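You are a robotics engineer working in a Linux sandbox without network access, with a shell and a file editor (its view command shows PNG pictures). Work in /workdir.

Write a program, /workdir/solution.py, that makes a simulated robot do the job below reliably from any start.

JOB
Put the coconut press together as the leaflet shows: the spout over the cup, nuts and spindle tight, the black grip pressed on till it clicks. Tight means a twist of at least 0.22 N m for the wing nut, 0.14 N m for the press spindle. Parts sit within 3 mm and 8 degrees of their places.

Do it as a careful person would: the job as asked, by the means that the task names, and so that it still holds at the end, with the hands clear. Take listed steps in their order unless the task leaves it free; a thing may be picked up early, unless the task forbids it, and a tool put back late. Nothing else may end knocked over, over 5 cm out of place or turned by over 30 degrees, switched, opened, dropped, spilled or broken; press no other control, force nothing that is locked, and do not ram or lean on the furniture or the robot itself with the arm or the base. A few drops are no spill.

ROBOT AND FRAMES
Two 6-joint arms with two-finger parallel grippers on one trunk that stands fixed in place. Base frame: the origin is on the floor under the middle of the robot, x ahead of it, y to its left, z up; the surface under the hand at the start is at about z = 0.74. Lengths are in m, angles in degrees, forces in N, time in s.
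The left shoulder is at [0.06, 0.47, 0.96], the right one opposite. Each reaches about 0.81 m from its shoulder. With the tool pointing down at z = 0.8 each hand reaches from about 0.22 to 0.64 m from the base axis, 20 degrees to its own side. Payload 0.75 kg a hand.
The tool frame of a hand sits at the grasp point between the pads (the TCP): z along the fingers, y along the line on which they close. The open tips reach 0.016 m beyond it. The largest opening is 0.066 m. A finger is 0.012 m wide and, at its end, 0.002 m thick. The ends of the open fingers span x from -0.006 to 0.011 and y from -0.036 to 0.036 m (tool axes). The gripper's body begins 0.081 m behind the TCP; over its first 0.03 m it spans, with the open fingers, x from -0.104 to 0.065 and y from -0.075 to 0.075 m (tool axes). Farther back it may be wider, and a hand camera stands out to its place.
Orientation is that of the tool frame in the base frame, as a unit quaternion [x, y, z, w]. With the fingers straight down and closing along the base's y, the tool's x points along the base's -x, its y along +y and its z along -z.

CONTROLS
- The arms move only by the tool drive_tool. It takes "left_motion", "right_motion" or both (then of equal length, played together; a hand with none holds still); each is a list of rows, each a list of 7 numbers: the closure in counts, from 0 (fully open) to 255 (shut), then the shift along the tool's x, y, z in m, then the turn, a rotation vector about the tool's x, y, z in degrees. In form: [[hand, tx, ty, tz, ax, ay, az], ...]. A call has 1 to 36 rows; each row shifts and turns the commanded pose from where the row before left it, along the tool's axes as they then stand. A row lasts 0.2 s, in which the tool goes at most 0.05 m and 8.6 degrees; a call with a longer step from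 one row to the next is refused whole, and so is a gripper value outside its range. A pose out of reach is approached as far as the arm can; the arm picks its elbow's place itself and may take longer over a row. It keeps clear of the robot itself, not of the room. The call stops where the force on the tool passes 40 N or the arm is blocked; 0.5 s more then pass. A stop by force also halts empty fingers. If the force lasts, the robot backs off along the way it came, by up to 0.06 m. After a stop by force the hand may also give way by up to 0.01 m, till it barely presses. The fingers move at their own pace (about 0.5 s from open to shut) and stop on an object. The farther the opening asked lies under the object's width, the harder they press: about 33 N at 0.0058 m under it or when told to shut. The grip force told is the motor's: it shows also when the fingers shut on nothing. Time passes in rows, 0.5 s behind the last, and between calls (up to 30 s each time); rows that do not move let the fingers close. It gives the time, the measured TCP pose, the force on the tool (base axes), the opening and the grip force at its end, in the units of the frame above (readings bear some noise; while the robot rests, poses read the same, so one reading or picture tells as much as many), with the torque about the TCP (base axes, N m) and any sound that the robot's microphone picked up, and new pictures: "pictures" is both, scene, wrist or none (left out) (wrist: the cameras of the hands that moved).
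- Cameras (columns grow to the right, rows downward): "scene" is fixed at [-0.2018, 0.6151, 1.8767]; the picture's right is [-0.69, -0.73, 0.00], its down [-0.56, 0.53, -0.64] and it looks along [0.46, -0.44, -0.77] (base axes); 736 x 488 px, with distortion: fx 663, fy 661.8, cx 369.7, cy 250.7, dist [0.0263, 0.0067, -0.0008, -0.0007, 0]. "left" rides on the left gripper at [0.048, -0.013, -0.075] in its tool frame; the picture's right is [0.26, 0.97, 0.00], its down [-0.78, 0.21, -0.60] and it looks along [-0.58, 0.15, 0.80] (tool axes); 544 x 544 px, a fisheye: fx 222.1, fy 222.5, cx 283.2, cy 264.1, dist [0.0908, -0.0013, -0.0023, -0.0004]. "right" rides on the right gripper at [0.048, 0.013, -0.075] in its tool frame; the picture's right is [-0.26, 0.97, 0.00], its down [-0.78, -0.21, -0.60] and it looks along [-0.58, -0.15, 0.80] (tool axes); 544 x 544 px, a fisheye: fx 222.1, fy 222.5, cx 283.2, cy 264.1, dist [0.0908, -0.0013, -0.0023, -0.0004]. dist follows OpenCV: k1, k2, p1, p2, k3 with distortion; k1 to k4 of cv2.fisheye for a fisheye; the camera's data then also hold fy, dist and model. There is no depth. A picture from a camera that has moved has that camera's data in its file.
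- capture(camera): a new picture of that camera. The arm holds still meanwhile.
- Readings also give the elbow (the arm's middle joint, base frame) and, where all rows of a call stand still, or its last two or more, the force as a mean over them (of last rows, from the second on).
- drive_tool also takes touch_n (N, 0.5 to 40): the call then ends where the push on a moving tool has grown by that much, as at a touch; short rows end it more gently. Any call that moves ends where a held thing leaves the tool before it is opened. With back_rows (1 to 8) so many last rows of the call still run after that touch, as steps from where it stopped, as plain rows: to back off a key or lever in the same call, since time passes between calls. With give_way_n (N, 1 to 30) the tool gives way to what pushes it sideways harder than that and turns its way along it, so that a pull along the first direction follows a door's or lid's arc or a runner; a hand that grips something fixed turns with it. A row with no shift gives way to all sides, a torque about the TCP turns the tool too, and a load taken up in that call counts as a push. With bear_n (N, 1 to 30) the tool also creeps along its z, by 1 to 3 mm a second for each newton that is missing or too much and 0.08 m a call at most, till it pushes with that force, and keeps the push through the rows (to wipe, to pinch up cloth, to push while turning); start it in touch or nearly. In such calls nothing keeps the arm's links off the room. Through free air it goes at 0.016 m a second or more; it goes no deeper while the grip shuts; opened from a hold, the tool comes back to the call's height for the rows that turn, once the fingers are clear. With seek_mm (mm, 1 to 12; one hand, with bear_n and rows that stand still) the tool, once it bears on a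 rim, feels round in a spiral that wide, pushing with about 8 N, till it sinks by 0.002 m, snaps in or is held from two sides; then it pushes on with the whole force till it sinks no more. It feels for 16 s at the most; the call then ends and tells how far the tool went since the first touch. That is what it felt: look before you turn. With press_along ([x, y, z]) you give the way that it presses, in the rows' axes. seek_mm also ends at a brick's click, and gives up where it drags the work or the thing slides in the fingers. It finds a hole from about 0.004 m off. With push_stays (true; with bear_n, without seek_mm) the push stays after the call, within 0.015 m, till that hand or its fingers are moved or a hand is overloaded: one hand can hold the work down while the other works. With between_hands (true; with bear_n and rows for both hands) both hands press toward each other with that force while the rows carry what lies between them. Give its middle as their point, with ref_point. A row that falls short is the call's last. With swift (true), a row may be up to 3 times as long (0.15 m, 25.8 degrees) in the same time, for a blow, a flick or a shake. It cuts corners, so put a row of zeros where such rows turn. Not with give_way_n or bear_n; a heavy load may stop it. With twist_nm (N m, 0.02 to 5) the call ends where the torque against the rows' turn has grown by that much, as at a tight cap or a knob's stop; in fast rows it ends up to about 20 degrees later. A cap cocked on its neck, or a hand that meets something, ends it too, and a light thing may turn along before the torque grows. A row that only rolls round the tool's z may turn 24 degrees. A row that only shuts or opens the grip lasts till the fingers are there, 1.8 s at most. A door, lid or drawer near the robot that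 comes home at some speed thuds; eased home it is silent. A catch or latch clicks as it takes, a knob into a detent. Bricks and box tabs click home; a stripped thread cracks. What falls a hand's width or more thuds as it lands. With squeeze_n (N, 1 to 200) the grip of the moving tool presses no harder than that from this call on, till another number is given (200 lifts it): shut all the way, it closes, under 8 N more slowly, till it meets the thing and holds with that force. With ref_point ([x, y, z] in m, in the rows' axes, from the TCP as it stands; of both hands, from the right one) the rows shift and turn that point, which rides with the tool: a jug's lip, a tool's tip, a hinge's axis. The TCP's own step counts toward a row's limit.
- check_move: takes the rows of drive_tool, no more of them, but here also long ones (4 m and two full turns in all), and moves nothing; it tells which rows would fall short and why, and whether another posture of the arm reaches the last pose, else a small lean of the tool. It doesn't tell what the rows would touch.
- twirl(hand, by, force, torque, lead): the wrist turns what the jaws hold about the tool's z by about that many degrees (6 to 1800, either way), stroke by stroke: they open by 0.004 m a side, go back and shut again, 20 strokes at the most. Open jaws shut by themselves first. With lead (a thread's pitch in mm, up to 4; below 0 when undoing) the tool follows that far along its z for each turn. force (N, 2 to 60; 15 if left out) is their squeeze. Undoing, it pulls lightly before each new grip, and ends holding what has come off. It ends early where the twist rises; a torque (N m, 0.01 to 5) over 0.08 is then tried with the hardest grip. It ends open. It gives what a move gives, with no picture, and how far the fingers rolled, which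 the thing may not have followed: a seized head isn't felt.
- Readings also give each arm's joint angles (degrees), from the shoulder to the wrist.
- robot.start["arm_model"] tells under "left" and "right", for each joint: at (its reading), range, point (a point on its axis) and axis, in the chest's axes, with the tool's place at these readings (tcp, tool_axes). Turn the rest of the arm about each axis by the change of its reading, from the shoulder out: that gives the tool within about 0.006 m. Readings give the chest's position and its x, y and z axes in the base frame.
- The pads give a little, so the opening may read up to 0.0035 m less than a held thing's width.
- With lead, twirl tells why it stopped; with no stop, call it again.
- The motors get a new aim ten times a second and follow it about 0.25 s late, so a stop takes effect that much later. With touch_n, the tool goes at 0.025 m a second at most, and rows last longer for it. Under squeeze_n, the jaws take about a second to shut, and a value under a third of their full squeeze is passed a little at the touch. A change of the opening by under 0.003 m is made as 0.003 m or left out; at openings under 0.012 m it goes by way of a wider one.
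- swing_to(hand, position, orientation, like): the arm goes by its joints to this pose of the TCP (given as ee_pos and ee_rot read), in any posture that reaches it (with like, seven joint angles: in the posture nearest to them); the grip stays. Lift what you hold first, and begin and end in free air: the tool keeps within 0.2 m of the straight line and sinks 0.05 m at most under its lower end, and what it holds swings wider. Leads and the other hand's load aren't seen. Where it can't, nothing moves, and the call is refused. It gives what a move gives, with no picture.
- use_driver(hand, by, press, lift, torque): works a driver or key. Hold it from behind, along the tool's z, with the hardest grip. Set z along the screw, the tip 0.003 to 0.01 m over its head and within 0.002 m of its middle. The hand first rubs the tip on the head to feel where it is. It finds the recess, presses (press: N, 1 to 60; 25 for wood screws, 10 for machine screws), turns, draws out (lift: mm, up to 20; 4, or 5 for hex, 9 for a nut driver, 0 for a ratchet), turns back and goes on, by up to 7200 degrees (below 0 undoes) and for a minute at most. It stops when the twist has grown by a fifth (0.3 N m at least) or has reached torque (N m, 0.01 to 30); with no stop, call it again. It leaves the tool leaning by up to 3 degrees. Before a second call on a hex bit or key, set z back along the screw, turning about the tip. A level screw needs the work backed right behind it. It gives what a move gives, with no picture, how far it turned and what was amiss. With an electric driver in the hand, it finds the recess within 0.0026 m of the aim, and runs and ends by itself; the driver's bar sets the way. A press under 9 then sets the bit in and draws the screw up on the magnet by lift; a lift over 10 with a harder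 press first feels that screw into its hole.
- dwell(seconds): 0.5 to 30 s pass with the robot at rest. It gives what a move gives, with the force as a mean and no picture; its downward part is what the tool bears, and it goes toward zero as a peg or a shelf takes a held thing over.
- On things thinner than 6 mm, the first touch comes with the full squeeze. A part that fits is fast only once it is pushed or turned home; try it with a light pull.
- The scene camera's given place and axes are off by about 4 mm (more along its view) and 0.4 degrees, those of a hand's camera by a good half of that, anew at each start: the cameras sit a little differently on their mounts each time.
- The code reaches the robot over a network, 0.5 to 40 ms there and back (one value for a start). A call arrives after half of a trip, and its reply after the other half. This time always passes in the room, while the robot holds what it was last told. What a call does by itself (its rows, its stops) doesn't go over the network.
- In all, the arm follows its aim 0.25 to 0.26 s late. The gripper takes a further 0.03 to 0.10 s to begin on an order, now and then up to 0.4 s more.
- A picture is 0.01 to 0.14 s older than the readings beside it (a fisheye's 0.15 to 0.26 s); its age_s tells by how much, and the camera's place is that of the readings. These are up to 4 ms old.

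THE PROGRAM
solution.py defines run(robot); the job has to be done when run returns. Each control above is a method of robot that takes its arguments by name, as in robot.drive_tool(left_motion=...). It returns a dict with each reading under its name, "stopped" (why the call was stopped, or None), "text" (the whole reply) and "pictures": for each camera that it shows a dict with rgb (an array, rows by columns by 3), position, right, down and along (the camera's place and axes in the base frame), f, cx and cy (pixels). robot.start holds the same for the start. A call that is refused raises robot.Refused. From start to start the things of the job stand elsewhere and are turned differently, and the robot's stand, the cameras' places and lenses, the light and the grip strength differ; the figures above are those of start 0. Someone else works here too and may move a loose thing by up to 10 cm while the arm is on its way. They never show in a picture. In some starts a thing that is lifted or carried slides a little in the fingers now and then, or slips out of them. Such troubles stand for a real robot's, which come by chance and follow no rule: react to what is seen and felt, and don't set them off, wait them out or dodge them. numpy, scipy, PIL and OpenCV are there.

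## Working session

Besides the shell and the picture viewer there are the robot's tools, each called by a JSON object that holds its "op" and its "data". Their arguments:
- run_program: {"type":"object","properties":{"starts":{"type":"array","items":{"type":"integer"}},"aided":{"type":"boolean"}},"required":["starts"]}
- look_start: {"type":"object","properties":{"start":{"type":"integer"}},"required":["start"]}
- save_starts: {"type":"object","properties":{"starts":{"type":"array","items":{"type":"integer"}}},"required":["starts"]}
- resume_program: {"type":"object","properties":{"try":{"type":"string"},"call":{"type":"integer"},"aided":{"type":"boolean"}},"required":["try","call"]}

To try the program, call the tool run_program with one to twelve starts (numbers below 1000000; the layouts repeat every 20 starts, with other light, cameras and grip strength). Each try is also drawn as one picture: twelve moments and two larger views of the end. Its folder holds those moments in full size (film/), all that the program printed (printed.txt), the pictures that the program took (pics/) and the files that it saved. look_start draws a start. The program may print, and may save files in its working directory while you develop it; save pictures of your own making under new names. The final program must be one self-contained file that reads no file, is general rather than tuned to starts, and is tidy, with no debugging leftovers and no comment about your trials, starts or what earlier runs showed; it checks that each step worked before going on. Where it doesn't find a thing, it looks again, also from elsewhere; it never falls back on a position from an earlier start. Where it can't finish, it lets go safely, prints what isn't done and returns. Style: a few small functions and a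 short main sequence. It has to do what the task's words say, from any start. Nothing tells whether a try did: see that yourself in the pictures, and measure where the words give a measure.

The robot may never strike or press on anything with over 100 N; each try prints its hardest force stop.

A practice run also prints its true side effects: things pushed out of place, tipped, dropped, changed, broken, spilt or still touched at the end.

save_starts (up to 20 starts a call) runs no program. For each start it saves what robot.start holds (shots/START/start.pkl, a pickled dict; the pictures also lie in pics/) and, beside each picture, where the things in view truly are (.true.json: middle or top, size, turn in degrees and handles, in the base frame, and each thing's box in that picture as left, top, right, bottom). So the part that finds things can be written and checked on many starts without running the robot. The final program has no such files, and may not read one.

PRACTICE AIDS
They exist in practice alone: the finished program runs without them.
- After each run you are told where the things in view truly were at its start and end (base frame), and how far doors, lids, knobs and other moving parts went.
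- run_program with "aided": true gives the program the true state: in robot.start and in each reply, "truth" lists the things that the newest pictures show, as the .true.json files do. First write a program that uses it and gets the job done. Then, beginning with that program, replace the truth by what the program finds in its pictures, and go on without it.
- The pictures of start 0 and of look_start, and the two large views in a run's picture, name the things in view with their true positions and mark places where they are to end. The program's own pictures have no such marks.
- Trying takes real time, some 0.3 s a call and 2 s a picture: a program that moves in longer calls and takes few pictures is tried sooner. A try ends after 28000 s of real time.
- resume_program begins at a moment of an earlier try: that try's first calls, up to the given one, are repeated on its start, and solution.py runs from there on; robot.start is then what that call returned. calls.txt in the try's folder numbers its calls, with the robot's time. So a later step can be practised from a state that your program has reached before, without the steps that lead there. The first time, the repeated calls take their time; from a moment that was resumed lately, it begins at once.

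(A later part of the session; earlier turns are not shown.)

```bash
cd /workdir; cat p/d_world.py p/e_plan.py
```

```text
from c_shapes import *
# ---------------------------------------------------------------- what is known

class Belief:
    """One Kalman filter over all corrections: the errors of the arms' readings and of the things' poses."""

    def __init__(self):
        self.x, self.P = np.zeros(0), np.zeros((0, 0))

    def add(self, sigma):
        self.x, self.P = np.r_[self.x, 0 * sigma], block_diag(self.P, np.diag(sigma ** 2))
        return np.arange(len(self.x) - len(sigma), len(self.x))

    def fade(self, slots, keep, sigma):
        """Forgets all but the share keep of what is known about these numbers."""
        self.x[slots] *= keep
        self.P[slots] *= keep
        self.P[:, slots] *= keep
        self.P[slots, slots] += (1 - keep ** 2) * sigma ** 2

    def predict(self, function, slots):
        """The pose that the function gives, how it changes with each correction, and its covariance."""
        T, slope = function(), np.zeros((6, len(self.x)))
        for i in slots:
            self.x[i] += 1e-6
            slope[:, i] = between(T, function()) / 1e-6
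            self.x[i] -= 1e-6
        return T, slope, slope @ self.P @ slope.T + np.diag(spread(0.15, 0.05) ** 2)

    def learn(self, slope, before, change, after):
        """Takes in that a predicted pose has turned out changed, its covariance shrinking from before to after."""
        gain = self.P @ slope.T @ inv(before)
        self.x += gain @ change
        self.P -= gain @ (before - after) @ gain.T
        self.P = (self.P + self.P.T) / 2


class Thing:
    """Something that stands on the table, or rides on another thing or on a hand."""

    def __init__(self, belief, name, shape):
        self.belief, self.name, self.shape = belief, name, shape
        self.own, self.parent, self.rest = belief.add(np.zeros(6)), None, None

    def put(self, parent, rest, sigma):
        self.parent, self.rest = parent, rest
        self.belief.fade(self.own, 0.0, sigma)

    def loosen(self, sigma):
        """Allows for the thing having been pushed since it was last seen."""
        self.belief.P[self.own, self.own] += sigma ** 2

    def local(self):
        return nudge(self.rest, self.belief.x[self.own])

    def pose(self):
        return self.parent.pose() @ self.local() if self.parent else self.local()

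    def slots(self):
        return set(self.own) | (self.parent.slots() if self.parent else set())


def standing(mm, deg):
    """How unsure the pose of a thing is that stands level at a known height."""
    return np.array([mm * MM, mm * MM, 0.3 * MM, 0.05 * DEG, 0.05 * DEG, deg * DEG])


# ---------------------------------------------------------------- an arm

OPEN = 0.0659
PLAY = np.radians([0.15, 0.75, 0.3, 0.25, 0.35, 0.2])
LOCAL_ERROR = spread(0.7, 0.25)
STIFFNESS = np.array([1.25, 3.0, 2.0, 1.2, 2.0, 0.15]) / DEG
ROW = spread(1000, 1)


class Arm:
    """Moves the true tool to poses, making up for the errors of the readings and for the joints' friction."""

    def __init__(self, robot, side, belief):
        self.robot, self.side, self.belief = robot, side, belief
        self.shoulder = np.add(robot.start["chest position"], robot.start["arm_model"][side]["point"][1])
        self.joint_slots = belief.add(np.radians([2, 2, 2, 2, 2, 2, 1, 1, 1]))
        self.stand_slots, self.local_slots = belief.add(spread(2, 0.3)), belief.add(LOCAL_ERROR)
        self.closure, self.q = 0, None
        self.take_in(robot.start)
        self.aim, self.lag = self.q.copy(), np.zeros(6)
        self.camera = Thing(belief, side + " camera", None)
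        pic = robot.start["pictures"][side]
        axes = Rotation.from_matrix(np.array([pic["right"], pic["down"], pic["along"]]).T).as_matrix()
        self.camera.put(self, inv(self.read) @ pose(pic["position"], axes), spread(2.5, 0.25))

    def take_in(self, reply):
        self.reply, self.gap = reply, reply[self.side + "_finger_gap"]
        self.read = pose(reply[self.side + "_ee_pos"], Rotation.from_quat(reply[self.side + "_ee_rot"]).as_matrix())
        self.q = joints_for(self.shoulder, self.read)

    def slots(self):
        return {*self.joint_slots, *self.stand_slots, *self.local_slots}

    def joint_errors(self, q):
        """Each joint's offset, and the sag of the three that bear weight."""
        e = self.belief.x[self.joint_slots]
        hand = np.sin(q[1] + q[2] + q[4])
        fore = np.sin(q[1] + q[2]) + 0.5 * hand
        return e[:6] + [0, e[6] * (np.sin(q[1] + BEND) + 0.6 * fore), e[7] * fore, 0, e[8] * hand, 0]

    def stand(self):
        return nudge(pose(self.shoulder), self.belief.x[self.stand_slots])

    def pose(self):
        return nudge(self.stand() @ tool_at(0, self.q + self.joint_errors(self.q)), self.belief.x[self.local_slots])

    def reading_for(self, T):
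        true = joints_for(0, inv(self.stand()) @ T @ inv(nudge(np.eye(4), self.belief.x[self.local_slots])))
        return true - self.joint_errors(true - self.joint_errors(true))

    def reaches(self, T, bent=0.0):
        q = self.reading_for(T)
        return bool(np.all(q > LOWEST) and np.all(q < HIGHEST) and q[2] > bent)

    def call(self, tool, **arguments):
        self.take_in(getattr(self.robot, tool)(**arguments))
        stopped = self.reply["stopped"] or ("out of reach" in self.reply["text"] and "it fell short")
        if stopped or tool != "drive_tool":
            self.aim, self.lag = self.q.copy(), np.zeros(6)
        return stopped

    def drive(self, steps, pictures="none", **options):
        rows = [[self.closure, *map(float, step)] for step in steps]
        return self.call("drive_tool", **{self.side + "_motion": rows}, pictures=pictures, **options)

    def follow(self, path, **options):
        """Plays a path of joint angles; where a joint turns back, its command first crosses the friction's play."""
        steps, last = [], self.q
        for q in path:
            lag = np.clip(self.lag + (q - last) / (0.02 * DEG), -1, 1)
            aim = self.aim + q - last + (lag - self.lag) * PLAY
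            steps.append(between(tool_at(0, self.aim), tool_at(0, aim)) / ROW)
            self.aim, self.lag, last = aim, lag, q
        for first in range(0, len(steps), 34):
            stopped = self.drive(steps[first:first + 34] + [np.zeros(6)], **options)
            if stopped:
                return stopped
        self.lag = np.clip(self.lag + (last - self.q) / PLAY, -1, 1)

    def line(self, start, end, pace):
        """Joint angles along a straight line, eased at both ends, in rows of at most pace."""
        A, B = tool_at(self.shoulder, start), tool_at(self.shoulder, end)
        turning = max(abs(end - start)[5], norm(between(A, B)[3:])) + 0.3 * abs(end - start)[3]
        count = int(1.6 * max(norm(B[:3, 3] - A[:3, 3]) / pace, turning / (min(6.5, 400 * pace) * DEG))) + 2
        path = []
        for share in (1 - np.cos(np.pi * np.arange(1, count + 1) / count)) / 2:
            q = start + share * (end - start)
            straight = pose(A[:3, 3] + share * (B[:3, 3] - A[:3, 3]), tool_at(0, q)[:3, :3])
            path.append(q + wrapped(joints_for(self.shoulder, straight) - q))
        return path

    def lines_through(self, poses, pace):
        way = between(self.pose(), poses[-1])
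        self.belief.fade(self.local_slots, np.exp(-norm(way[:3]) / 0.4 - norm(way[3:]) / 3), LOCAL_ERROR)
        if not all(self.reaches(T) for T in poses):
            raise Trouble(f"the {self.side} hand cannot reach {poses[-1][:3, 3].round(3)}")
        stops = [self.q] + [self.reading_for(T) for T in poses]
        return [q for start, end in zip(stops, stops[1:]) for q in self.line(start, end, pace)]

    def glide(self, goal, pace=0.035, **options):
        """One straight move; tells why it was stopped, if it was."""
        return self.follow(self.lines_through([goal], pace), **options)

    def spring(self, q, force):
        """By how much the joints' commands have to lie beyond q for the tool to push with a force."""
        return point_slope(q, np.zeros(3)).T @ force / STIFFNESS

    def preload(self, offset):
        """Sets the joints' commands this far beyond their readings, to begin or to end a push."""
        aims = [tool_at(0, q) for q in np.linspace(self.aim, self.q + offset, 6)]
        self.aim, self.lag = self.q + offset, np.zeros(6)
        self.drive([between(A, B) / ROW for A, B in zip(aims, aims[1:])])

    def move(self, goal, pace=0.035):
        stopped = self.glide(goal, pace)
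        if stopped:
            raise Trouble(f"the {self.side} hand was stopped: {stopped}")

    def settle(self, goal, across=0.001, along=0.002, tip=0.0, passes=6):
        """Corrects what friction has left, till the point tip beyond the TCP is that near its goal."""
        point = np.array([0, 0, tip])
        for _ in range(passes):
            miss, step = apply(goal, point) - apply(self.pose(), point), self.reading_for(goal) - self.q
            if norm(miss[:2]) < across and abs(miss[2]) < along and abs(step[3:]).max() < 1.0 * DEG:
                return True
            step[3:] *= abs(step[3:]) > 0.7 * DEG
            slope = point_slope(self.q, point)
            miss -= slope[:, 3:] @ step[3:]
            step[:3] = np.linalg.solve(slope[:, :3], miss)
            level = np.linalg.solve(slope[:2, [0, 2]], miss[:2])
            if abs(miss[2] - slope[2, [0, 2]] @ level) < 0.7 * along:
                step[:3] = level[0], 0, level[1]
            self.follow([self.q + share * step for share in (0.5, 0.85, 1)])
        return False

    def open_to(self, gap):
        self.closure = int(np.clip(255 * (1 - gap / OPEN), 0, 255))
        self.drive([np.zeros(6)])

    def shut(self, force=200):
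        self.closure = 255
        self.drive([np.zeros(6)] * 3, squeeze_n=force)


# ---------------------------------------------------------------- looking

class Look:
    """A new picture of a hand's camera, and the fitting of things to it."""

    def __init__(self, arm, things):
        arm.drive([np.zeros(6)], pictures="wrist")
        self.arm, self.camera, self.things, self.belief = arm, arm.camera, things, arm.belief
        self.view = View(arm.reply["pictures"][arm.side])

    def expect(self, thing):
        return self.belief.predict(lambda: inv(self.camera.pose()) @ thing.pose(), self.camera.slots() | thing.slots())

    def in_the_way(self, thing):
        """The fingers and the other things as the camera has them, and what rides on the thing itself."""
        eye = inv(self.camera.pose())
        known = [other for other in self.things if other is not thing and other.rest is not None]
        others = [(other.shape, eye @ other.pose()) for other in known if other.parent is not thing]
        return ([(finger_bulk(self.arm.gap), inv(self.camera.local()))] + others,
                [(other.shape, other.local()) for other in known if other.parent is thing])

    def find_fingers(self):
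        guess, slope, cov = self.expect(self.arm)
        fit = Fit(self.view, finger_outline(self.arm.gap), guess, cov)
        if fit.score > 0.4:
            self.belief.learn(slope, cov, between(guess, fit.T), fit.cov)

    def sees(self, thing, least=0.45, start=None):
        """Whether the thing shows where it is thought to be; if so, the belief learns from it."""
        guess, slope, cov = self.expect(thing)
        self.fit = Fit(self.view, thing.shape, guess, cov, *self.in_the_way(thing), start)
        if self.fit.score >= least:
            self.belief.learn(slope, cov, between(guess, self.fit.T), self.fit.cov)
        return self.fit.score >= least

    def search(self, thing, foot, region, yaws, cell, tries=5):
        """Fits of the thing at its likeliest places in a region, the best first."""
        fits, eye, hiding = [], inv(self.camera.pose()), self.in_the_way(thing)
        for _, place in likely_places(self.view, inv(eye), thing.shape, foot, region, yaws, cell)[:tries]:
            cov = self.belief.predict(lambda: inv(self.camera.pose()) @ place, self.camera.slots())[2]
            cov[[0, 1, 5]] = cov[:, [0, 1, 5]] = 0
            fits.append(Fit(self.view, thing.shape, eye @ place, cov + np.diag(standing(1500 * cell, 4) ** 2), *hiding))
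            fits[-1].place = flat(*(inv(eye) @ fits[-1].T)[:2, 3], foot, yaw_of(inv(eye) @ fits[-1].T))
        return sorted(fits, key=Fit.merit, reverse=True)

    def adopt(self, thing, fit):
        """Takes in a fit that may lie far from where the thing was thought to be."""
        guess, slope, cov = self.expect(thing)
        fit = Fit(self.view, thing.shape, guess, cov, *self.in_the_way(thing), fit.T)
        self.belief.learn(slope, cov, between(guess, fit.T), cov)
        return self.sees(thing, start=fit.T)


from d_world import *
# ---------------------------------------------------------------- the parts

POST, PEDESTAL, RING = 0.0753, flat(0, 0.03), flat(0, -0.054)
TIP = 0.0164


class Part(Thing):
    """A loose part, measured in mm and degrees: how it lies ready, how it is held and where it goes."""

    def __init__(self, arm, name, shape, foot=3, period=0):
        super().__init__(arm.belief, name, shape)
        self.arm, self.foot, self.period, self.skin = arm, TABLE + foot * MM, period * DEG, shape.skin()
        self.radius = norm(self.skin[:, :2], axis=1).max()

    def held(self, width, top, depth, rim=0, shift=3, yaws=(0,), leans=(0, 10, 20, 30, -10, -20)):
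        """The fingers close on that width, their tips that deep under the top; grips are the tool's poses on it."""
        self.width, self.depth = width * MM, depth * MM
        self.grips = [flat(yaw=(yaw - 90 * side) * DEG) @ pointing((0, side * rim * MM, (top - depth / 2) * MM), 0, lean * DEG)
                      @ pose((-shift * MM, 0, self.depth / 2 - TIP))
                      for yaw in yaws for lean in leans for side in (1, -1)]
        return self

    def goes(self, base, place, entry, keyed=False, drop=0):
        """Its seat lies at a place on the base; it meets that from entry above and is let go from drop above."""
        self.base, self.place, self.entry, self.keyed, self.drop = base, np.array(place) * MM, entry * MM, keyed, drop * MM
        return self

    def likenesses(self, period):
        return [flat(yaw=yaw) for yaw in np.arange(0, 2 * np.pi - 1e-6, period or 15 * DEG)]


# ---------------------------------------------------------------- choosing poses

def hand_boxes(gap):
    g = gap / 2 / MM
    finger = [(-8, g, -8, 11, g + 8, 17), (-18, g + 2, -34, 17, g + 20, -8), (-27, g + 5, -81, 24, g + 27, -34)]
    mirrored = [(x0, -y1, z0, x1, -y0, z1) for x0, y0, z0, x1, y1, z1 in finger]
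    body = [(-35, -76, -110, 20, 76, -81), (15, -25, -95, 66, 25, -68), (-120, -25, -142, -30, 25, -92)]
    return MM * np.reshape(finger + mirrored + body, (-1, 2, 3))


def clearance(T, boxes, points):
    Q = apply(inv(T), points)
    Q = Q[norm(Q - [-0.02, 0, -0.06], axis=1) < 0.16][:, None]
    outside = np.maximum(0, np.maximum(boxes[:, 0] - Q, Q - boxes[:, 1]))
    return np.sqrt((outside ** 2).sum(2).min(initial=1.0))


def strain(arm, T):
    """How near a pose is to the arm's limits."""
    q = arm.reading_for(T)
    margin = np.minimum(q - LOWEST, HIGHEST - q) / DEG
    return np.inf if margin.min() < 4 else np.sum((np.maximum(0, [0, 0, 26, 0, 0, 20] - margin) / 10) ** 2)


def hardship(arm, poses, gap, points):
    """What speaks against a way through tool poses: the arm's limits, a leaning hand and things near it."""
    cost = max(strain(arm, T) for T in poses) + (tilt_of(poses[-1]) / (15 * DEG)) ** 2
    if cost == np.inf:
        return cost
    boxes = hand_boxes(gap)
    between_poses = [pose(A[:3, 3] + share * (B[:3, 3] - A[:3, 3]), B[:3, :3])
                     for A, B in zip(poses, poses[1:]) for share in (0.35, 0.7)]
    room = min(clearance(T, boxes, points) for T in poses + between_poses)
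    return cost + (max(0, 0.018 - room) / 0.004) ** 2 + 1000 * (room < 0.002)


def drawn_in(arm, T):
    """The pose, shifted toward the shoulder as far as it takes to reach it with ease."""
    for _ in range(40):
        if arm.reaches(T, 40 * DEG):
            break
        T = pose(-0.005 * unit((T[:3, 3] - arm.shoulder) * [1, 1, 0])) @ T
    return T


def at_height(T, z):
    return raised(T, z - T[2, 3])


def travel(arm, goal, z):
    """Goes up to the height z, across and down to the goal."""
    for T in (arm.pose(), goal):
        if T[2, 3] < z - 0.01:
            arm.move(drawn_in(arm, at_height(T, z)))
    arm.move(goal)


def overview(arm, point, height, swivel=0.0):
    """A tool pose whose camera has a point of the table in the clear part of its picture."""
    way = np.asarray(point[:2]) - arm.shoulder[:2]
    short = max(0, norm(way) - 0.44)
    camera = pointing((*point[:2], TABLE), np.arctan2(way[1], way[0]), np.arctan2(short, height))
    return drawn_in(arm, camera @ flat(yaw=swivel) @ pose((-0.048, 0, 0.075 - np.hypot(short, height))))
```

```bash
cd /workdir; cat p/f_bench.py p/g_frame.py p/h_place.py p/zz_debug.py
```

```text
from e_plan import *
# ---------------------------------------------------------------- finding things

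HIGH = 1.02


class Bench:
    """The two arms and all that they work on."""

    def __init__(self, robot):
        belief = Belief()
        self.left, self.right = left, right = Arm(robot, "left", belief), Arm(robot, "right", belief)
        self.frame, self.trays = Thing(belief, "frame", frame_shape()), {}
        self.frame.skin = self.frame.shape.skin()
        frame = self.frame
        self.cup = Part(left, "cup", vessel(0.0246, 0.0223, 0.042, 0.003, 0.002)).held(49.2, 42, 16).goes(frame, (0, -54, 11), 5)
        self.strainer = Part(left, "strainer", strainer_shape()).held(53.2, 24, 6).goes(self.cup, (0, 0, 28), 14)
        self.pan = Part(left, "drip pan", pan_shape(), period=360).held(2.3, 28, 10, rim=50.9, yaws=range(-65, 250, 10))
        self.pan.goes(frame, (0, 30, 64), 7, keyed=True)
        self.basket = Part(left, "basket", vessel(0.036, 0.0336, 0.07, 0.048, 0.003)).held(2.4, 70, 14, rim=34.8)
        self.basket.goes(self.pan, (0, 0, 10.5), 17.5)
        self.plunger = Part(left, "plunger", plunger_shape()).held(17, 38, 16).goes(self.basket, (0, 0, 48), 22)
        self.spacers = [Part(right, "spacer", spacer_shape()).held(18.6, 40, 16).goes(frame, (x, 30, 133.5), 70.5, drop=2)
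                        for x in (-75.3, 75.3)]
        self.bar = Part(right, "cross bar", bar_shape(), period=180).held(30, 14, 11, yaws=[90])
        self.bar.goes(frame, (0, 30, 173.5), 30.5, keyed=True, drop=2)
        self.washers = [Part(right, "washer", washer_shape(), 15).held(26, 4, 6.5).goes(frame, (x, 30, 187.5), 16.5, drop=6)
                        for x in (-75.3, 75.3)]
        self.nuts = [Part(right, "wing nut", nut_shape(), period=180).held(39.5, 22, 10, shift=2, leans=[0])
                     .goes(frame, (x, 30, 191.5), 12.5) for x in (-75.3, 75.3)]
        self.spindle = Part(right, "spindle", spindle_shape(), 6).held(29.2, 49, 15, shift=2, leans=[0])
        self.spindle.goes(self.bar, (0, 0, -14), 28)
        self.star = Part(right, "star grip", star_shape(), period=60).held(47, 29, 12).goes(self.spindle, (0, 0, 49), 11)
        self.parts = [self.pan, self.basket, self.plunger, self.strainer, self.cup, self.bar, self.star,
                      self.spindle, *self.spacers, *self.washers, *self.nuts]

    def look(self, arm):
        return Look(arm, [self.frame] + self.parts)

    def obstacles(self, but=None):
        known = [thing for thing in [self.frame] + self.parts if thing.rest is not None and thing is not but]
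        return np.vstack([apply(thing.pose(), thing.skin) for thing in known])

    def outward(self, arm):
        return 1 if arm is self.left else -1

    def park(self, arm):
        travel(arm, pointing((0.36, 0.38 * self.outward(arm), HIGH)), HIGH)

    def find_frame(self, arm, middle=(0.45, -0.05)):
        """Finds the frame anew; this also shows how far off the arm's readings are."""
        for swivel, shift in ((0, 0), (50, 0.05), (-50, -0.05), (90, 0)):
            travel(arm, overview(arm, np.add(middle, (0, shift)), 0.37, swivel * DEG), HIGH)
            look = self.look(arm)
            look.find_fingers()
            region = [(middle[0] - 0.17, middle[0] + 0.17), (middle[1] - 0.2, middle[1] + 0.2)]
            fit = look.search(self.frame, TABLE, region, np.radians(np.arange(0, 360, 6)), 0.004, 8)[0]
            if fit.merit() > 0.48:
                if self.frame.rest is None or norm(between(self.frame.pose(), fit.place)[:3]) > 0.06:
                    self.frame.put(None, fit.place, standing(50, 20))
                if look.adopt(self.frame, fit):
                    return
        raise Trouble("the frame is not to be seen")

    def find_tray(self, arm):
        side = self.outward(arm)
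        for swivel, y in ((0, 0.32), (40, 0.26), (-40, 0.38)):
            travel(arm, overview(arm, (0.46, side * y), 0.35, swivel * DEG), HIGH)
            score, place = likely_places(self.look(arm).view, arm.camera.pose(), tray_shape(ANY), TABLE,
                                         [(0.33, 0.56), sorted((side * 0.12, side * 0.52))],
                                         np.radians(np.arange(-120, -60, 2)), 0.004)[0]
            if score > 0.55:
                self.trays[arm] = place
                return
        raise Trouble(f"the {arm.side} tray is not to be seen")

    def survey(self, arm, wanted=None):
        """Finds all of the arm's parts that still lie about; looks from other places till the wanted one shows."""
        loose = [part for part in self.parts if part.arm is arm and part.parent is None]
        for part in loose:
            part.rest = None
        middle = self.trays[arm][:2, 3]
        for swivel, shift, reach in ((0, 0.0, 0.16), (45, 0.07, 0.26), (-45, -0.05, 0.26), (90, 0.03, 0.26)):
            travel(arm, overview(arm, middle + (shift, 0), 0.31, swivel * DEG), 0.96)
            look = self.look(arm)
            for part in loose:
                if part.rest is None:
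                    self.spot(look, part, [(middle[0] - reach, middle[0] + reach), (middle[1] + 0.03 - reach, middle[1] - 0.03 + reach)])
            if all(part.rest is not None for part in ([wanted] if wanted else loose)):
                return
        if wanted:
            raise Trouble(f"the {wanted.name} is not to be seen")

    def spot(self, look, part, region):
        """Searches a region for a part, leaving out the places that other things take."""
        step = 3 * DEG if part.radius > 0.08 else 10 * DEG
        taken = [apply(other.pose(), other.skin) for other in [self.frame] + self.parts if other.rest is not None]
        for fit in look.search(part, part.foot, region, np.arange(0, part.period or step, step), 0.0015, 6):
            free = all(norm(points[:, :2] - fit.place[:2, 3], axis=1).min() > 0.012 for points in taken)
            print("     spot", part.name, fit.place[:2, 3] * 1e3, "%.2f" % fit.merit(), free)  # debug
            if fit.merit() > 0.42 and free:
                part.put(None, fit.place, standing(6, 6))
                return True
        return False


from f_bench import *
# ---------------------------------------------------------------- drawing the frame within reach

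GYRATION = 0.088
CORNERS = np.array([0.1 + 0.09j, 0.1 - 0.09j, -0.1 + 0.09j, -0.1 - 0.09j])
POSTS = np.array([-POST + 0.03j, POST + 0.03j])


def on_table(T):
    """A level pose as a complex place and a yaw."""
    return complex(*T[:2, 3]), yaw_of(T)


def free_strip(bench):
    """The table between the trays: its right and left sides, and its near and far ends."""
    left, right = (apply(bench.trays[arm], tray_shape(ANY).tubes[0][0]) for arm in (bench.left, bench.right))
    both = np.r_[left[:, 0], right[:, 0]]
    return right[right[:, 0] < 0.5, 1].max() + 0.003, left[left[:, 0] < 0.5, 1].min() - 0.003, both.min(), both.max()


def crowding(strip, place, yaw):
    """How much the frame at these poses comes too near the trays, the leaflet or the table's edge."""
    low, high, near, far = strip
    corners = place[..., None] + np.exp(1j * yaw)[..., None] * CORNERS
    excess = [(low + 0.015 - corners.imag.min(-1)) / 0.005, (corners.imag.max(-1) + 0.015 - high) / 0.005,
              (near - 0.03 - corners.real.min(-1)) / 0.02, (corners.real.max(-1) + 0.01 - far) / 0.01]
    return np.sum(np.maximum(0, excess) ** 2, 0)


def awkwardness(bench, strip, place, yaw):
    """How ill the frame stands for the right arm to reach over its posts and for the left one to load it."""
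    left, right = (complex(*arm.shoulder[:2]) for arm in (bench.left, bench.right))
    posts = place[..., None] + np.exp(1j * yaw)[..., None] * POSTS
    excess = [(abs(posts - right).max(-1) - 0.51) / 0.012, (abs(posts.mean(-1) - left) - 0.57) / 0.03,
              (abs(wrapped(yaw - 167 * DEG)) - 15 * DEG) / (5 * DEG), (0.32 - place.real) / 0.01]
    return np.sum(np.maximum(0, excess) ** 2, 0) + crowding(strip, place, yaw)


def dragged(place, yaw, post, step):
    """Where the frame gets to when a post is pulled by a step, both given in the frame's axes."""
    spin = (np.conj(post) * step).imag / (GYRATION ** 2 + abs(post) ** 2)
    return place + np.exp(1j * (yaw + spin / 2)) * (step - 1j * spin * post) * np.sinc(spin / 2 / np.pi), yaw + spin


def next_pull(bench):
    """The post and the step that begin the best pair of pulls, or None where the frame stands well."""
    strip, (place, yaw) = free_strip(bench), map(np.array, on_table(bench.frame.pose()))
    x, y, yaws = np.meshgrid(np.arange(0.32, 0.4, 0.005), np.arange(*strip[:2], 0.003), np.radians(np.arange(150, 186, 3)))
    costs = awkwardness(bench, strip, x + 1j * y, yaws)
    if awkwardness(bench, strip, place, yaw) < 1.5 * costs.min() + 2:
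        return None
    best = np.argmin(costs + abs(wrapped(yaws - yaw)))
    steps = np.outer([0.008, 0.016, 0.03, 0.045, 0.06, 0.08], np.exp(1j * np.radians(np.arange(0, 360, 15))))
    post, step = (grid.ravel() for grid in np.meshgrid(POSTS, steps))
    cost = 0.0
    for weight in (0.5, 1):
        way = [dragged(place[..., None], yaw[..., None], post, share * step) for share in (0, 0.5, 1)]
        reach = np.max([abs(p + np.exp(1j * a) * post - complex(*bench.right.shoulder[:2])) for p, a in way], 0)
        place, yaw = way[-1]
        left = np.hypot(abs(place - (x + 1j * y).flat[best]), 0.15 * wrapped(yaw - yaws.flat[best]))
        cost = (np.array(cost)[..., None] + weight * left + 0.003 * sum(crowding(strip, *at) for at in way[1:])
                + 0.02 * (np.maximum(0, reach - 0.66) / 0.03) ** 2 + (reach > 0.73))
    first = np.argmin(cost.min(1))
    return post[first], step[first]


def hold_on_post(bench, post, step):
    """The tool's poses along a pull, with the post held in the way that is easiest for the right arm."""
    arm, (place, yaw) = bench.right, on_table(bench.frame.pose())
    way = [dragged(place, yaw, post, share * step) for share in np.linspace(0, 1, int(abs(step) / 0.002) + 1)]
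    frames = [flat(p.real, p.imag, TABLE, a) for p, a in way]
    others = apply(frames[0], bench.frame.skin[abs(bench.frame.skin[:, 0] - post.real) > 0.02])

    def cost(hold):
        first, last = frames[0] @ hold, frames[-1] @ hold
        along = abs(hold[:2, 1] @ [step.real, step.imag]) / abs(step)
        return hardship(arm, [raised(first, 0.105), first], 0.04, others) + strain(arm, last) + strain(arm, raised(last, 0.105)) - 3 * along

    hold = min((pointing((post.real, post.imag, 0.13), facing, lean * DEG) @ pose(-0.004 * X)
                for facing in np.radians(np.arange(0, 360, 10)) for lean in (33, 42, 52)), key=cost)
    print("   hold lean %.0f cost %.1f" % (tilt_of(hold) / DEG, cost(hold)))  # debug
    if cost(hold) > 1000:
        raise Trouble("the frame's posts are out of reach")
    return hold, frames


def pull_frame(bench, post, step):
    """Takes a post and pulls it by about the step; the hand ends over the post."""
    arm, frame = bench.right, bench.frame
    hold, frames = hold_on_post(bench, post, step)
    arm.open_to(0.045)
    travel(arm, raised(frame.pose() @ hold, 0.105), 0.975)
    frame.loosen(standing(2, 1))
    if not bench.look(arm).sees(frame):
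        return
    arm.move(frame.pose() @ hold, 0.02)
    arm.settle(frame.pose() @ hold, 0.002, 0.003)
    arm.shut()
    report(bench, arm, "holds", frame.pose() @ hold)  # debug
    slack, start, begun = arm.aim - arm.q, frame.pose(), arm.pose()
    if arm.gap > 0.005:
        path = [start @ inv(frames[0]) @ T @ inv(start) @ begun for T in frames]
        arm.preload(slack + arm.spring(arm.q, 9 * unit(path[1][:3, 3] - path[0][:3, 3])))
        for _ in range(15):
            nearest = int(np.argmin([norm(T[:3, 3] - arm.pose()[:3, 3]) for T in path]))
            report(bench, arm, "  at %d/%d" % (nearest, len(path)), path[nearest])  # debug
            if nearest >= len(path) - 2 or arm.glide(path[min(nearest + 8, len(path) - 1)], 0.015):
                break
        arm.preload(slack)
    moved = start[:3, :3].T @ (arm.pose() - begun)[:3, 3]
    place, yaw = dragged(*on_table(start), post, complex(*moved[:2]))
    frame.put(None, flat(place.real, place.imag, TABLE, yaw), standing(6, 4))
    bench.look(arm).sees(frame); report(bench, arm, "relaxed"); print("   post in tool", apply(inv(arm.pose()) @ frame.pose(), (post.real, post.imag, 0.13)) * 1e3)  # debug
    arm.open_to(0.045)
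    arm.move(drawn_in(arm, at_height(arm.pose(), 0.975)), 0.025)


def draw_frame_near(bench):
    """Pulls the heavy frame by its posts till both arms can work on it."""
    for _ in range(20):
        pull = next_pull(bench)
        print("PULL", pull and np.round(np.array(pull) * 1e3), np.array(free_strip(bench)) * 1e3)  # debug
        if pull is None:
            return
        pull_frame(bench, *pull)
        if not bench.look(bench.right).sees(bench.frame):
            bench.find_frame(bench.right, bench.frame.pose()[:2, 3])
        report(bench, bench.right, "after pull")  # debug
    raise Trouble("the frame does not come within reach")
from g_frame import *
# ---------------------------------------------------------------- picking and placing

def level(T):
    return flat(*T[:3, 3], yaw_of(T))


def seat_of(bench, part):
    """Where the part belongs."""
    return flat(*(part.base.pose()[:3, 3] + bench.frame.pose()[:3, :3] @ part.place), yaw_of(bench.frame.pose()))


def way_to_grip(grasp):
    return [raised(grasp, 0.075), raised(grasp, 0.035), grasp]


def way_to_seat(bench, part, tool):
    """Tool poses from beside the frame to over the seat, and the last one at the seat."""
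    frame, over = bench.frame.pose(), raised(tool, max(part.entry, part.depth) + 0.012)
    aside = 0.03 - 0.16 * bench.outward(part.arm) - apply(inv(frame), tool[:3, 3])[1]
    return [at_height(pose(frame[:3, 1] * aside) @ over, max(0.93, over[2, 3] + 0.005)), over, raised(tool, part.drop)]


def easiest(arm, ways, gap, points):
    """The least hardship among ways, and which of them has it."""
    costs = [hardship(arm, way, gap, points) for way in ways]
    return min(costs), int(np.argmin(costs))


def choose_grip(bench, part):
    """The tool's pose on the part, and the part's turn in its seat, that make the whole errand easiest."""
    arm, points, seat = part.arm, bench.obstacles(but=part), seat_of(bench, part)
    takes, turns = part.likenesses(part.period), part.likenesses(part.period * part.keyed)
    options = []
    for grip in part.grips:
        putting, j = easiest(arm, [way_to_seat(bench, part, seat @ T @ grip) for T in turns], part.width + 0.01, points)
        if putting < np.inf:
            taking, i = easiest(arm, [way_to_grip(level(part.pose()) @ T @ grip) for T in takes], part.width + 0.024, points)
            options.append((putting + taking, takes[i] @ grip, turns[j] @ inv(takes[i])))
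    cost, grip, turned = min(options, key=lambda option: option[0], default=(np.inf, 0, 0))
    if cost > 1000:
        raise Trouble(f"the {part.name} cannot be brought to its place")
    print("   grip cost %.1f lean %.0f" % (cost, tilt_of(grip) / DEG), arm.reading_for(part.pose() @ grip) / DEG, arm.reading_for(seat @ turned @ grip) / DEG)  # debug
    return grip, turned


def holds(part):
    return max(part.width - 0.008, 0) <= part.arm.gap < part.width + 0.006


def pick(bench, part, grip):
    """Takes the part up; tells whether it is in the hand."""
    arm = part.arm
    arm.open_to(min(OPEN, part.width + 0.024))
    travel(arm, way_to_grip(level(part.pose()) @ grip)[0], 0.93)
    for stage, unsure in ((1, standing(6, 4)), (2, standing(1, 1))):
        part.loosen(unsure)
        if not bench.look(arm).sees(part):
            return False
        goal = way_to_grip(level(part.pose()) @ grip)[stage]
        arm.settle(raised(arm.pose(), 0) if stage == 1 else raised(goal, 0.025))
        arm.move(goal, 0.015)
    arm.settle(goal, 0.001, 0.001)
    report(bench, arm, "at grip", goal)  # debug
    arm.shut()
    report(bench, arm, "shut", goal)  # debug
    part.put(arm, inv(arm.pose()) @ part.pose(), spread(2, 3))
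    arm.move(raised(arm.pose(), 0.04), 0.012)
    report(bench, arm, "lifted")  # debug
    return bench.look(arm).sees(part)


def look_at_work(bench, part):
    """Sees the frame, the held part and what it goes on in one picture."""
    look = bench.look(part.arm)
    bench.frame.loosen(standing(1, 0.3))
    part.loosen(spread(0.7, 1))
    seen = look.sees(bench.frame, 0.35), look.sees(part)
    if part.base is not bench.frame:
        look.sees(part.base)
    return all(seen)


def tool_for(bench, part, turned, height):
    """The tool's pose that has the held part this high over its seat."""
    return raised(seat_of(bench, part) @ turned, height) @ inv(part.local())


def off_seat(bench, part):
    return part.pose()[:3, 3] - seat_of(bench, part)[:3, 3]


def bring(bench, part, turned):
    arm = part.arm
    beside, over, _ = way_to_seat(bench, part, tool_for(bench, part, turned, 0))
    travel(arm, beside, beside[2, 3])
    look_at_work(bench, part)
    arm.move(way_to_seat(bench, part, tool_for(bench, part, turned, 0))[1], 0.02)
    for _ in range(2):
        look_at_work(bench, part)
        goal = tool_for(bench, part, turned, part.entry + 0.004)
        arm.move(goal, 0.01)
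        arm.settle(goal, 0.0004, 0.0015, part.local()[2, 3])
        print("   off seat", off_seat(bench, part) * 1e3, "tilt %.1f" % (tilt_of(part.pose()) / DEG))  # debug


def insert(bench, part, turned):
    arm = part.arm
    for height in (max(part.drop, part.entry - 0.008), part.drop - 0.001):
        arm.glide(tool_for(bench, part, turned, height), 0.006)
        print("   off seat", off_seat(bench, part) * 1e3, "tilt %.1f" % (tilt_of(part.pose()) / DEG)); report(bench, arm, "down")  # debug
    look_at_work(bench, part)
    print("   off seat", off_seat(bench, part) * 1e3, "tilt %.1f" % (tilt_of(part.pose()) / DEG))  # debug


def let_go(bench, part, turned):
    arm, frame = part.arm, bench.frame
    beside, over, _ = way_to_seat(bench, part, tool_for(bench, part, turned, 0))
    arm.open_to(min(OPEN, part.width + 0.012))
    part.put(frame, inv(frame.pose()) @ seat_of(bench, part) @ turned, spread(1.5, 1.5))
    arm.move(over, 0.012)
    look = bench.look(arm)
    look.sees(frame, 0.35)
    look.sees(part)
    print("   left at", off_seat(bench, part) * 1e3, "tilt %.1f" % (tilt_of(part.pose()) / DEG))  # debug
    arm.move(beside, 0.02)


def put_on(bench, part):
    print("PART", part.name)  # debug
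    grip, turned = choose_grip(bench, part)
    if not pick(bench, part, grip):
        raise Trouble("pick")
    bring(bench, part, turned)
    insert(bench, part, turned)
    let_go(bench, part, turned)
    checkpoint(bench, part.name)  # debug
import pickle as _pickle, time as _time, traceback as _tb, base64 as _b64, zlib as _zlib
np.set_printoptions(suppress=True, precision=2, linewidth=220)
LOG, TRUTH = [], {}


def _light(r):
    return {k: ({c: {a: b for a, b in p.items() if a != "rgb"} for c, p in v.items()} if k == "pictures" else v) for k, v in r.items()}


class Spy:
    def __init__(self, robot):
        self._r, self.start, self.Refused, self.n = robot, robot.start, robot.Refused, 0
        if RESUME:
            self.ck = _pickle.loads(_zlib.decompress(_b64.b64decode(RESUME)))
            self.start, self.n = self.ck["start"], self.ck["n"]

    def __getattr__(self, name):
        def call(**kw):
            r = getattr(self._r, name)(**kw)
            self.n += 1
            LOG.append(dict(n=self.n, tool=name, kw=kw, reply=_light(r)))
            if r.get("truth"):
                TRUTH["now"] = r["truth"]
            extra = [l for l in r["text"].splitlines() if not l.startswith(("time", "left_", "right_", "chest", "left joints", "right joints", "truth", "pic", "stops so far", "stopped in"))]
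            if r.get("stopped") or extra:
                print("   #%d %s: %s %s" % (self.n, name, r.get("stopped"), " / ".join(extra)[:400]))
            return r
        return call


def _all(bench):
    return [bench.frame] + bench.parts + [bench.left.camera, bench.right.camera]


def _state(bench):
    owners = _all(bench) + [bench.left, bench.right, None]
    B = bench.frame.belief
    return dict(n=SPY.n, start=_light(SPY.start), x=B.x.copy(), P=B.P.copy(), trays={a.side: T for a, T in bench.trays.items()},
                things=[(owners.index(t.parent), t.rest) for t in _all(bench)],
                arms=[(a.aim.copy(), a.lag.copy(), a.closure, _light(a.reply)) for a in (bench.left, bench.right)])


def checkpoint(bench, name):
    print("CHECKPOINT", name, SPY.n, "t=%.0f" % max(bench.left.reply["time"], bench.right.reply["time"]))
    _pickle.dump(_state(bench), open("ck_%d.pkl" % SPY.n, "wb"))


def restore(bench, ck):
    owners = _all(bench) + [bench.left, bench.right, None]
    bench.frame.belief.x, bench.frame.belief.P = ck["x"].copy(), ck["P"].copy()
    bench.trays = {getattr(bench, s): T for s, T in ck["trays"].items()}
    for t, (p, rest) in zip(_all(bench), ck["things"]):
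        t.parent, t.rest = owners[p], rest
    for a, (aim, lag, closure, reply) in zip((bench.left, bench.right), ck["arms"]):
        a.take_in(reply)
        a.aim, a.lag, a.closure = aim, lag, closure


def setup(robot):
    bench = Bench(robot)
    if RESUME:
        restore(bench, SPY.ck)
    return bench


_plain_look = Bench.look


def _look(self, arm):
    look = _plain_look(self, arm)
    ck = _state(self)
    LOG[-1]["state"] = dict(ck, start=None, P=ck["P"].astype(np.float64))
    return look


Bench.look = _look
_plain_sees = Look.sees


def _vs_truth(thing):
    T, key = thing.pose(), thing.name.split()[-1]
    same = [t for t in TRUTH.get("now", []) if key in t["name"] and "tray" not in t["name"]]
    if not same:
        return ""
    t = min(same, key=lambda t: norm(np.array(t["centre"][:2]) - T[:2, 3]))
    c = np.array([*t["centre"][:2], t["foot_top_z"][0]])
    return "| err %s tilt %.1f true %s" % (((T[:3, 3] - c) * 1e3).round(1), tilt_of(T) / DEG, t["tilt"])


def _sees(self, thing, *a, **k):
    before = thing.pose()
    ok = _plain_sees(self, thing, *a, **k)
    print("     #%d sees %s %s %.2f/%.2f" % (SPY.n, thing.name, ok, self.fit.score, self.fit.shown), "moved", (thing.pose()[:3, 3] - before[:3, 3]) * 1e3,
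          "own", thing.belief.x[thing.own] / spread(1, 1), _vs_truth(thing))
    return ok


Look.sees = _sees


def report(bench, arm, tag, goal=None):
    r, F = arm.reply, bench.frame.pose()
    s = "#%d %s: frame %s %.1f | tcp %s gap %.1f F %s T %s aim-q %s" % (SPY.n, tag, F[:2, 3] * 1e3, yaw_of(F) / DEG, arm.pose()[:3, 3] * 1e3, arm.gap * 1e3,
        np.array(r[arm.side + "_ft_force"]), np.array(r[arm.side + "_wrist_torque"]), (arm.aim - arm.q) / DEG)
    if goal is not None:
        s += " miss %s %s" % ((arm.pose()[:3, 3] - goal[:3, 3]) * 1e3, between(goal, arm.pose())[3:] / DEG)
    print(s)


_plain_run = run


def run(robot):
    global SPY
    SPY, t = Spy(robot), _time.process_time()
    try:
        _plain_run(SPY)
    except Exception:
        _tb.print_exc(file=__import__("sys").stdout)
    finally:
        print("calls", SPY.n, "cpu %.0f" % (_time.process_time() - t))
        _pickle.dump((_light(SPY.start), LOG), open("log.pkl", "wb"))
```

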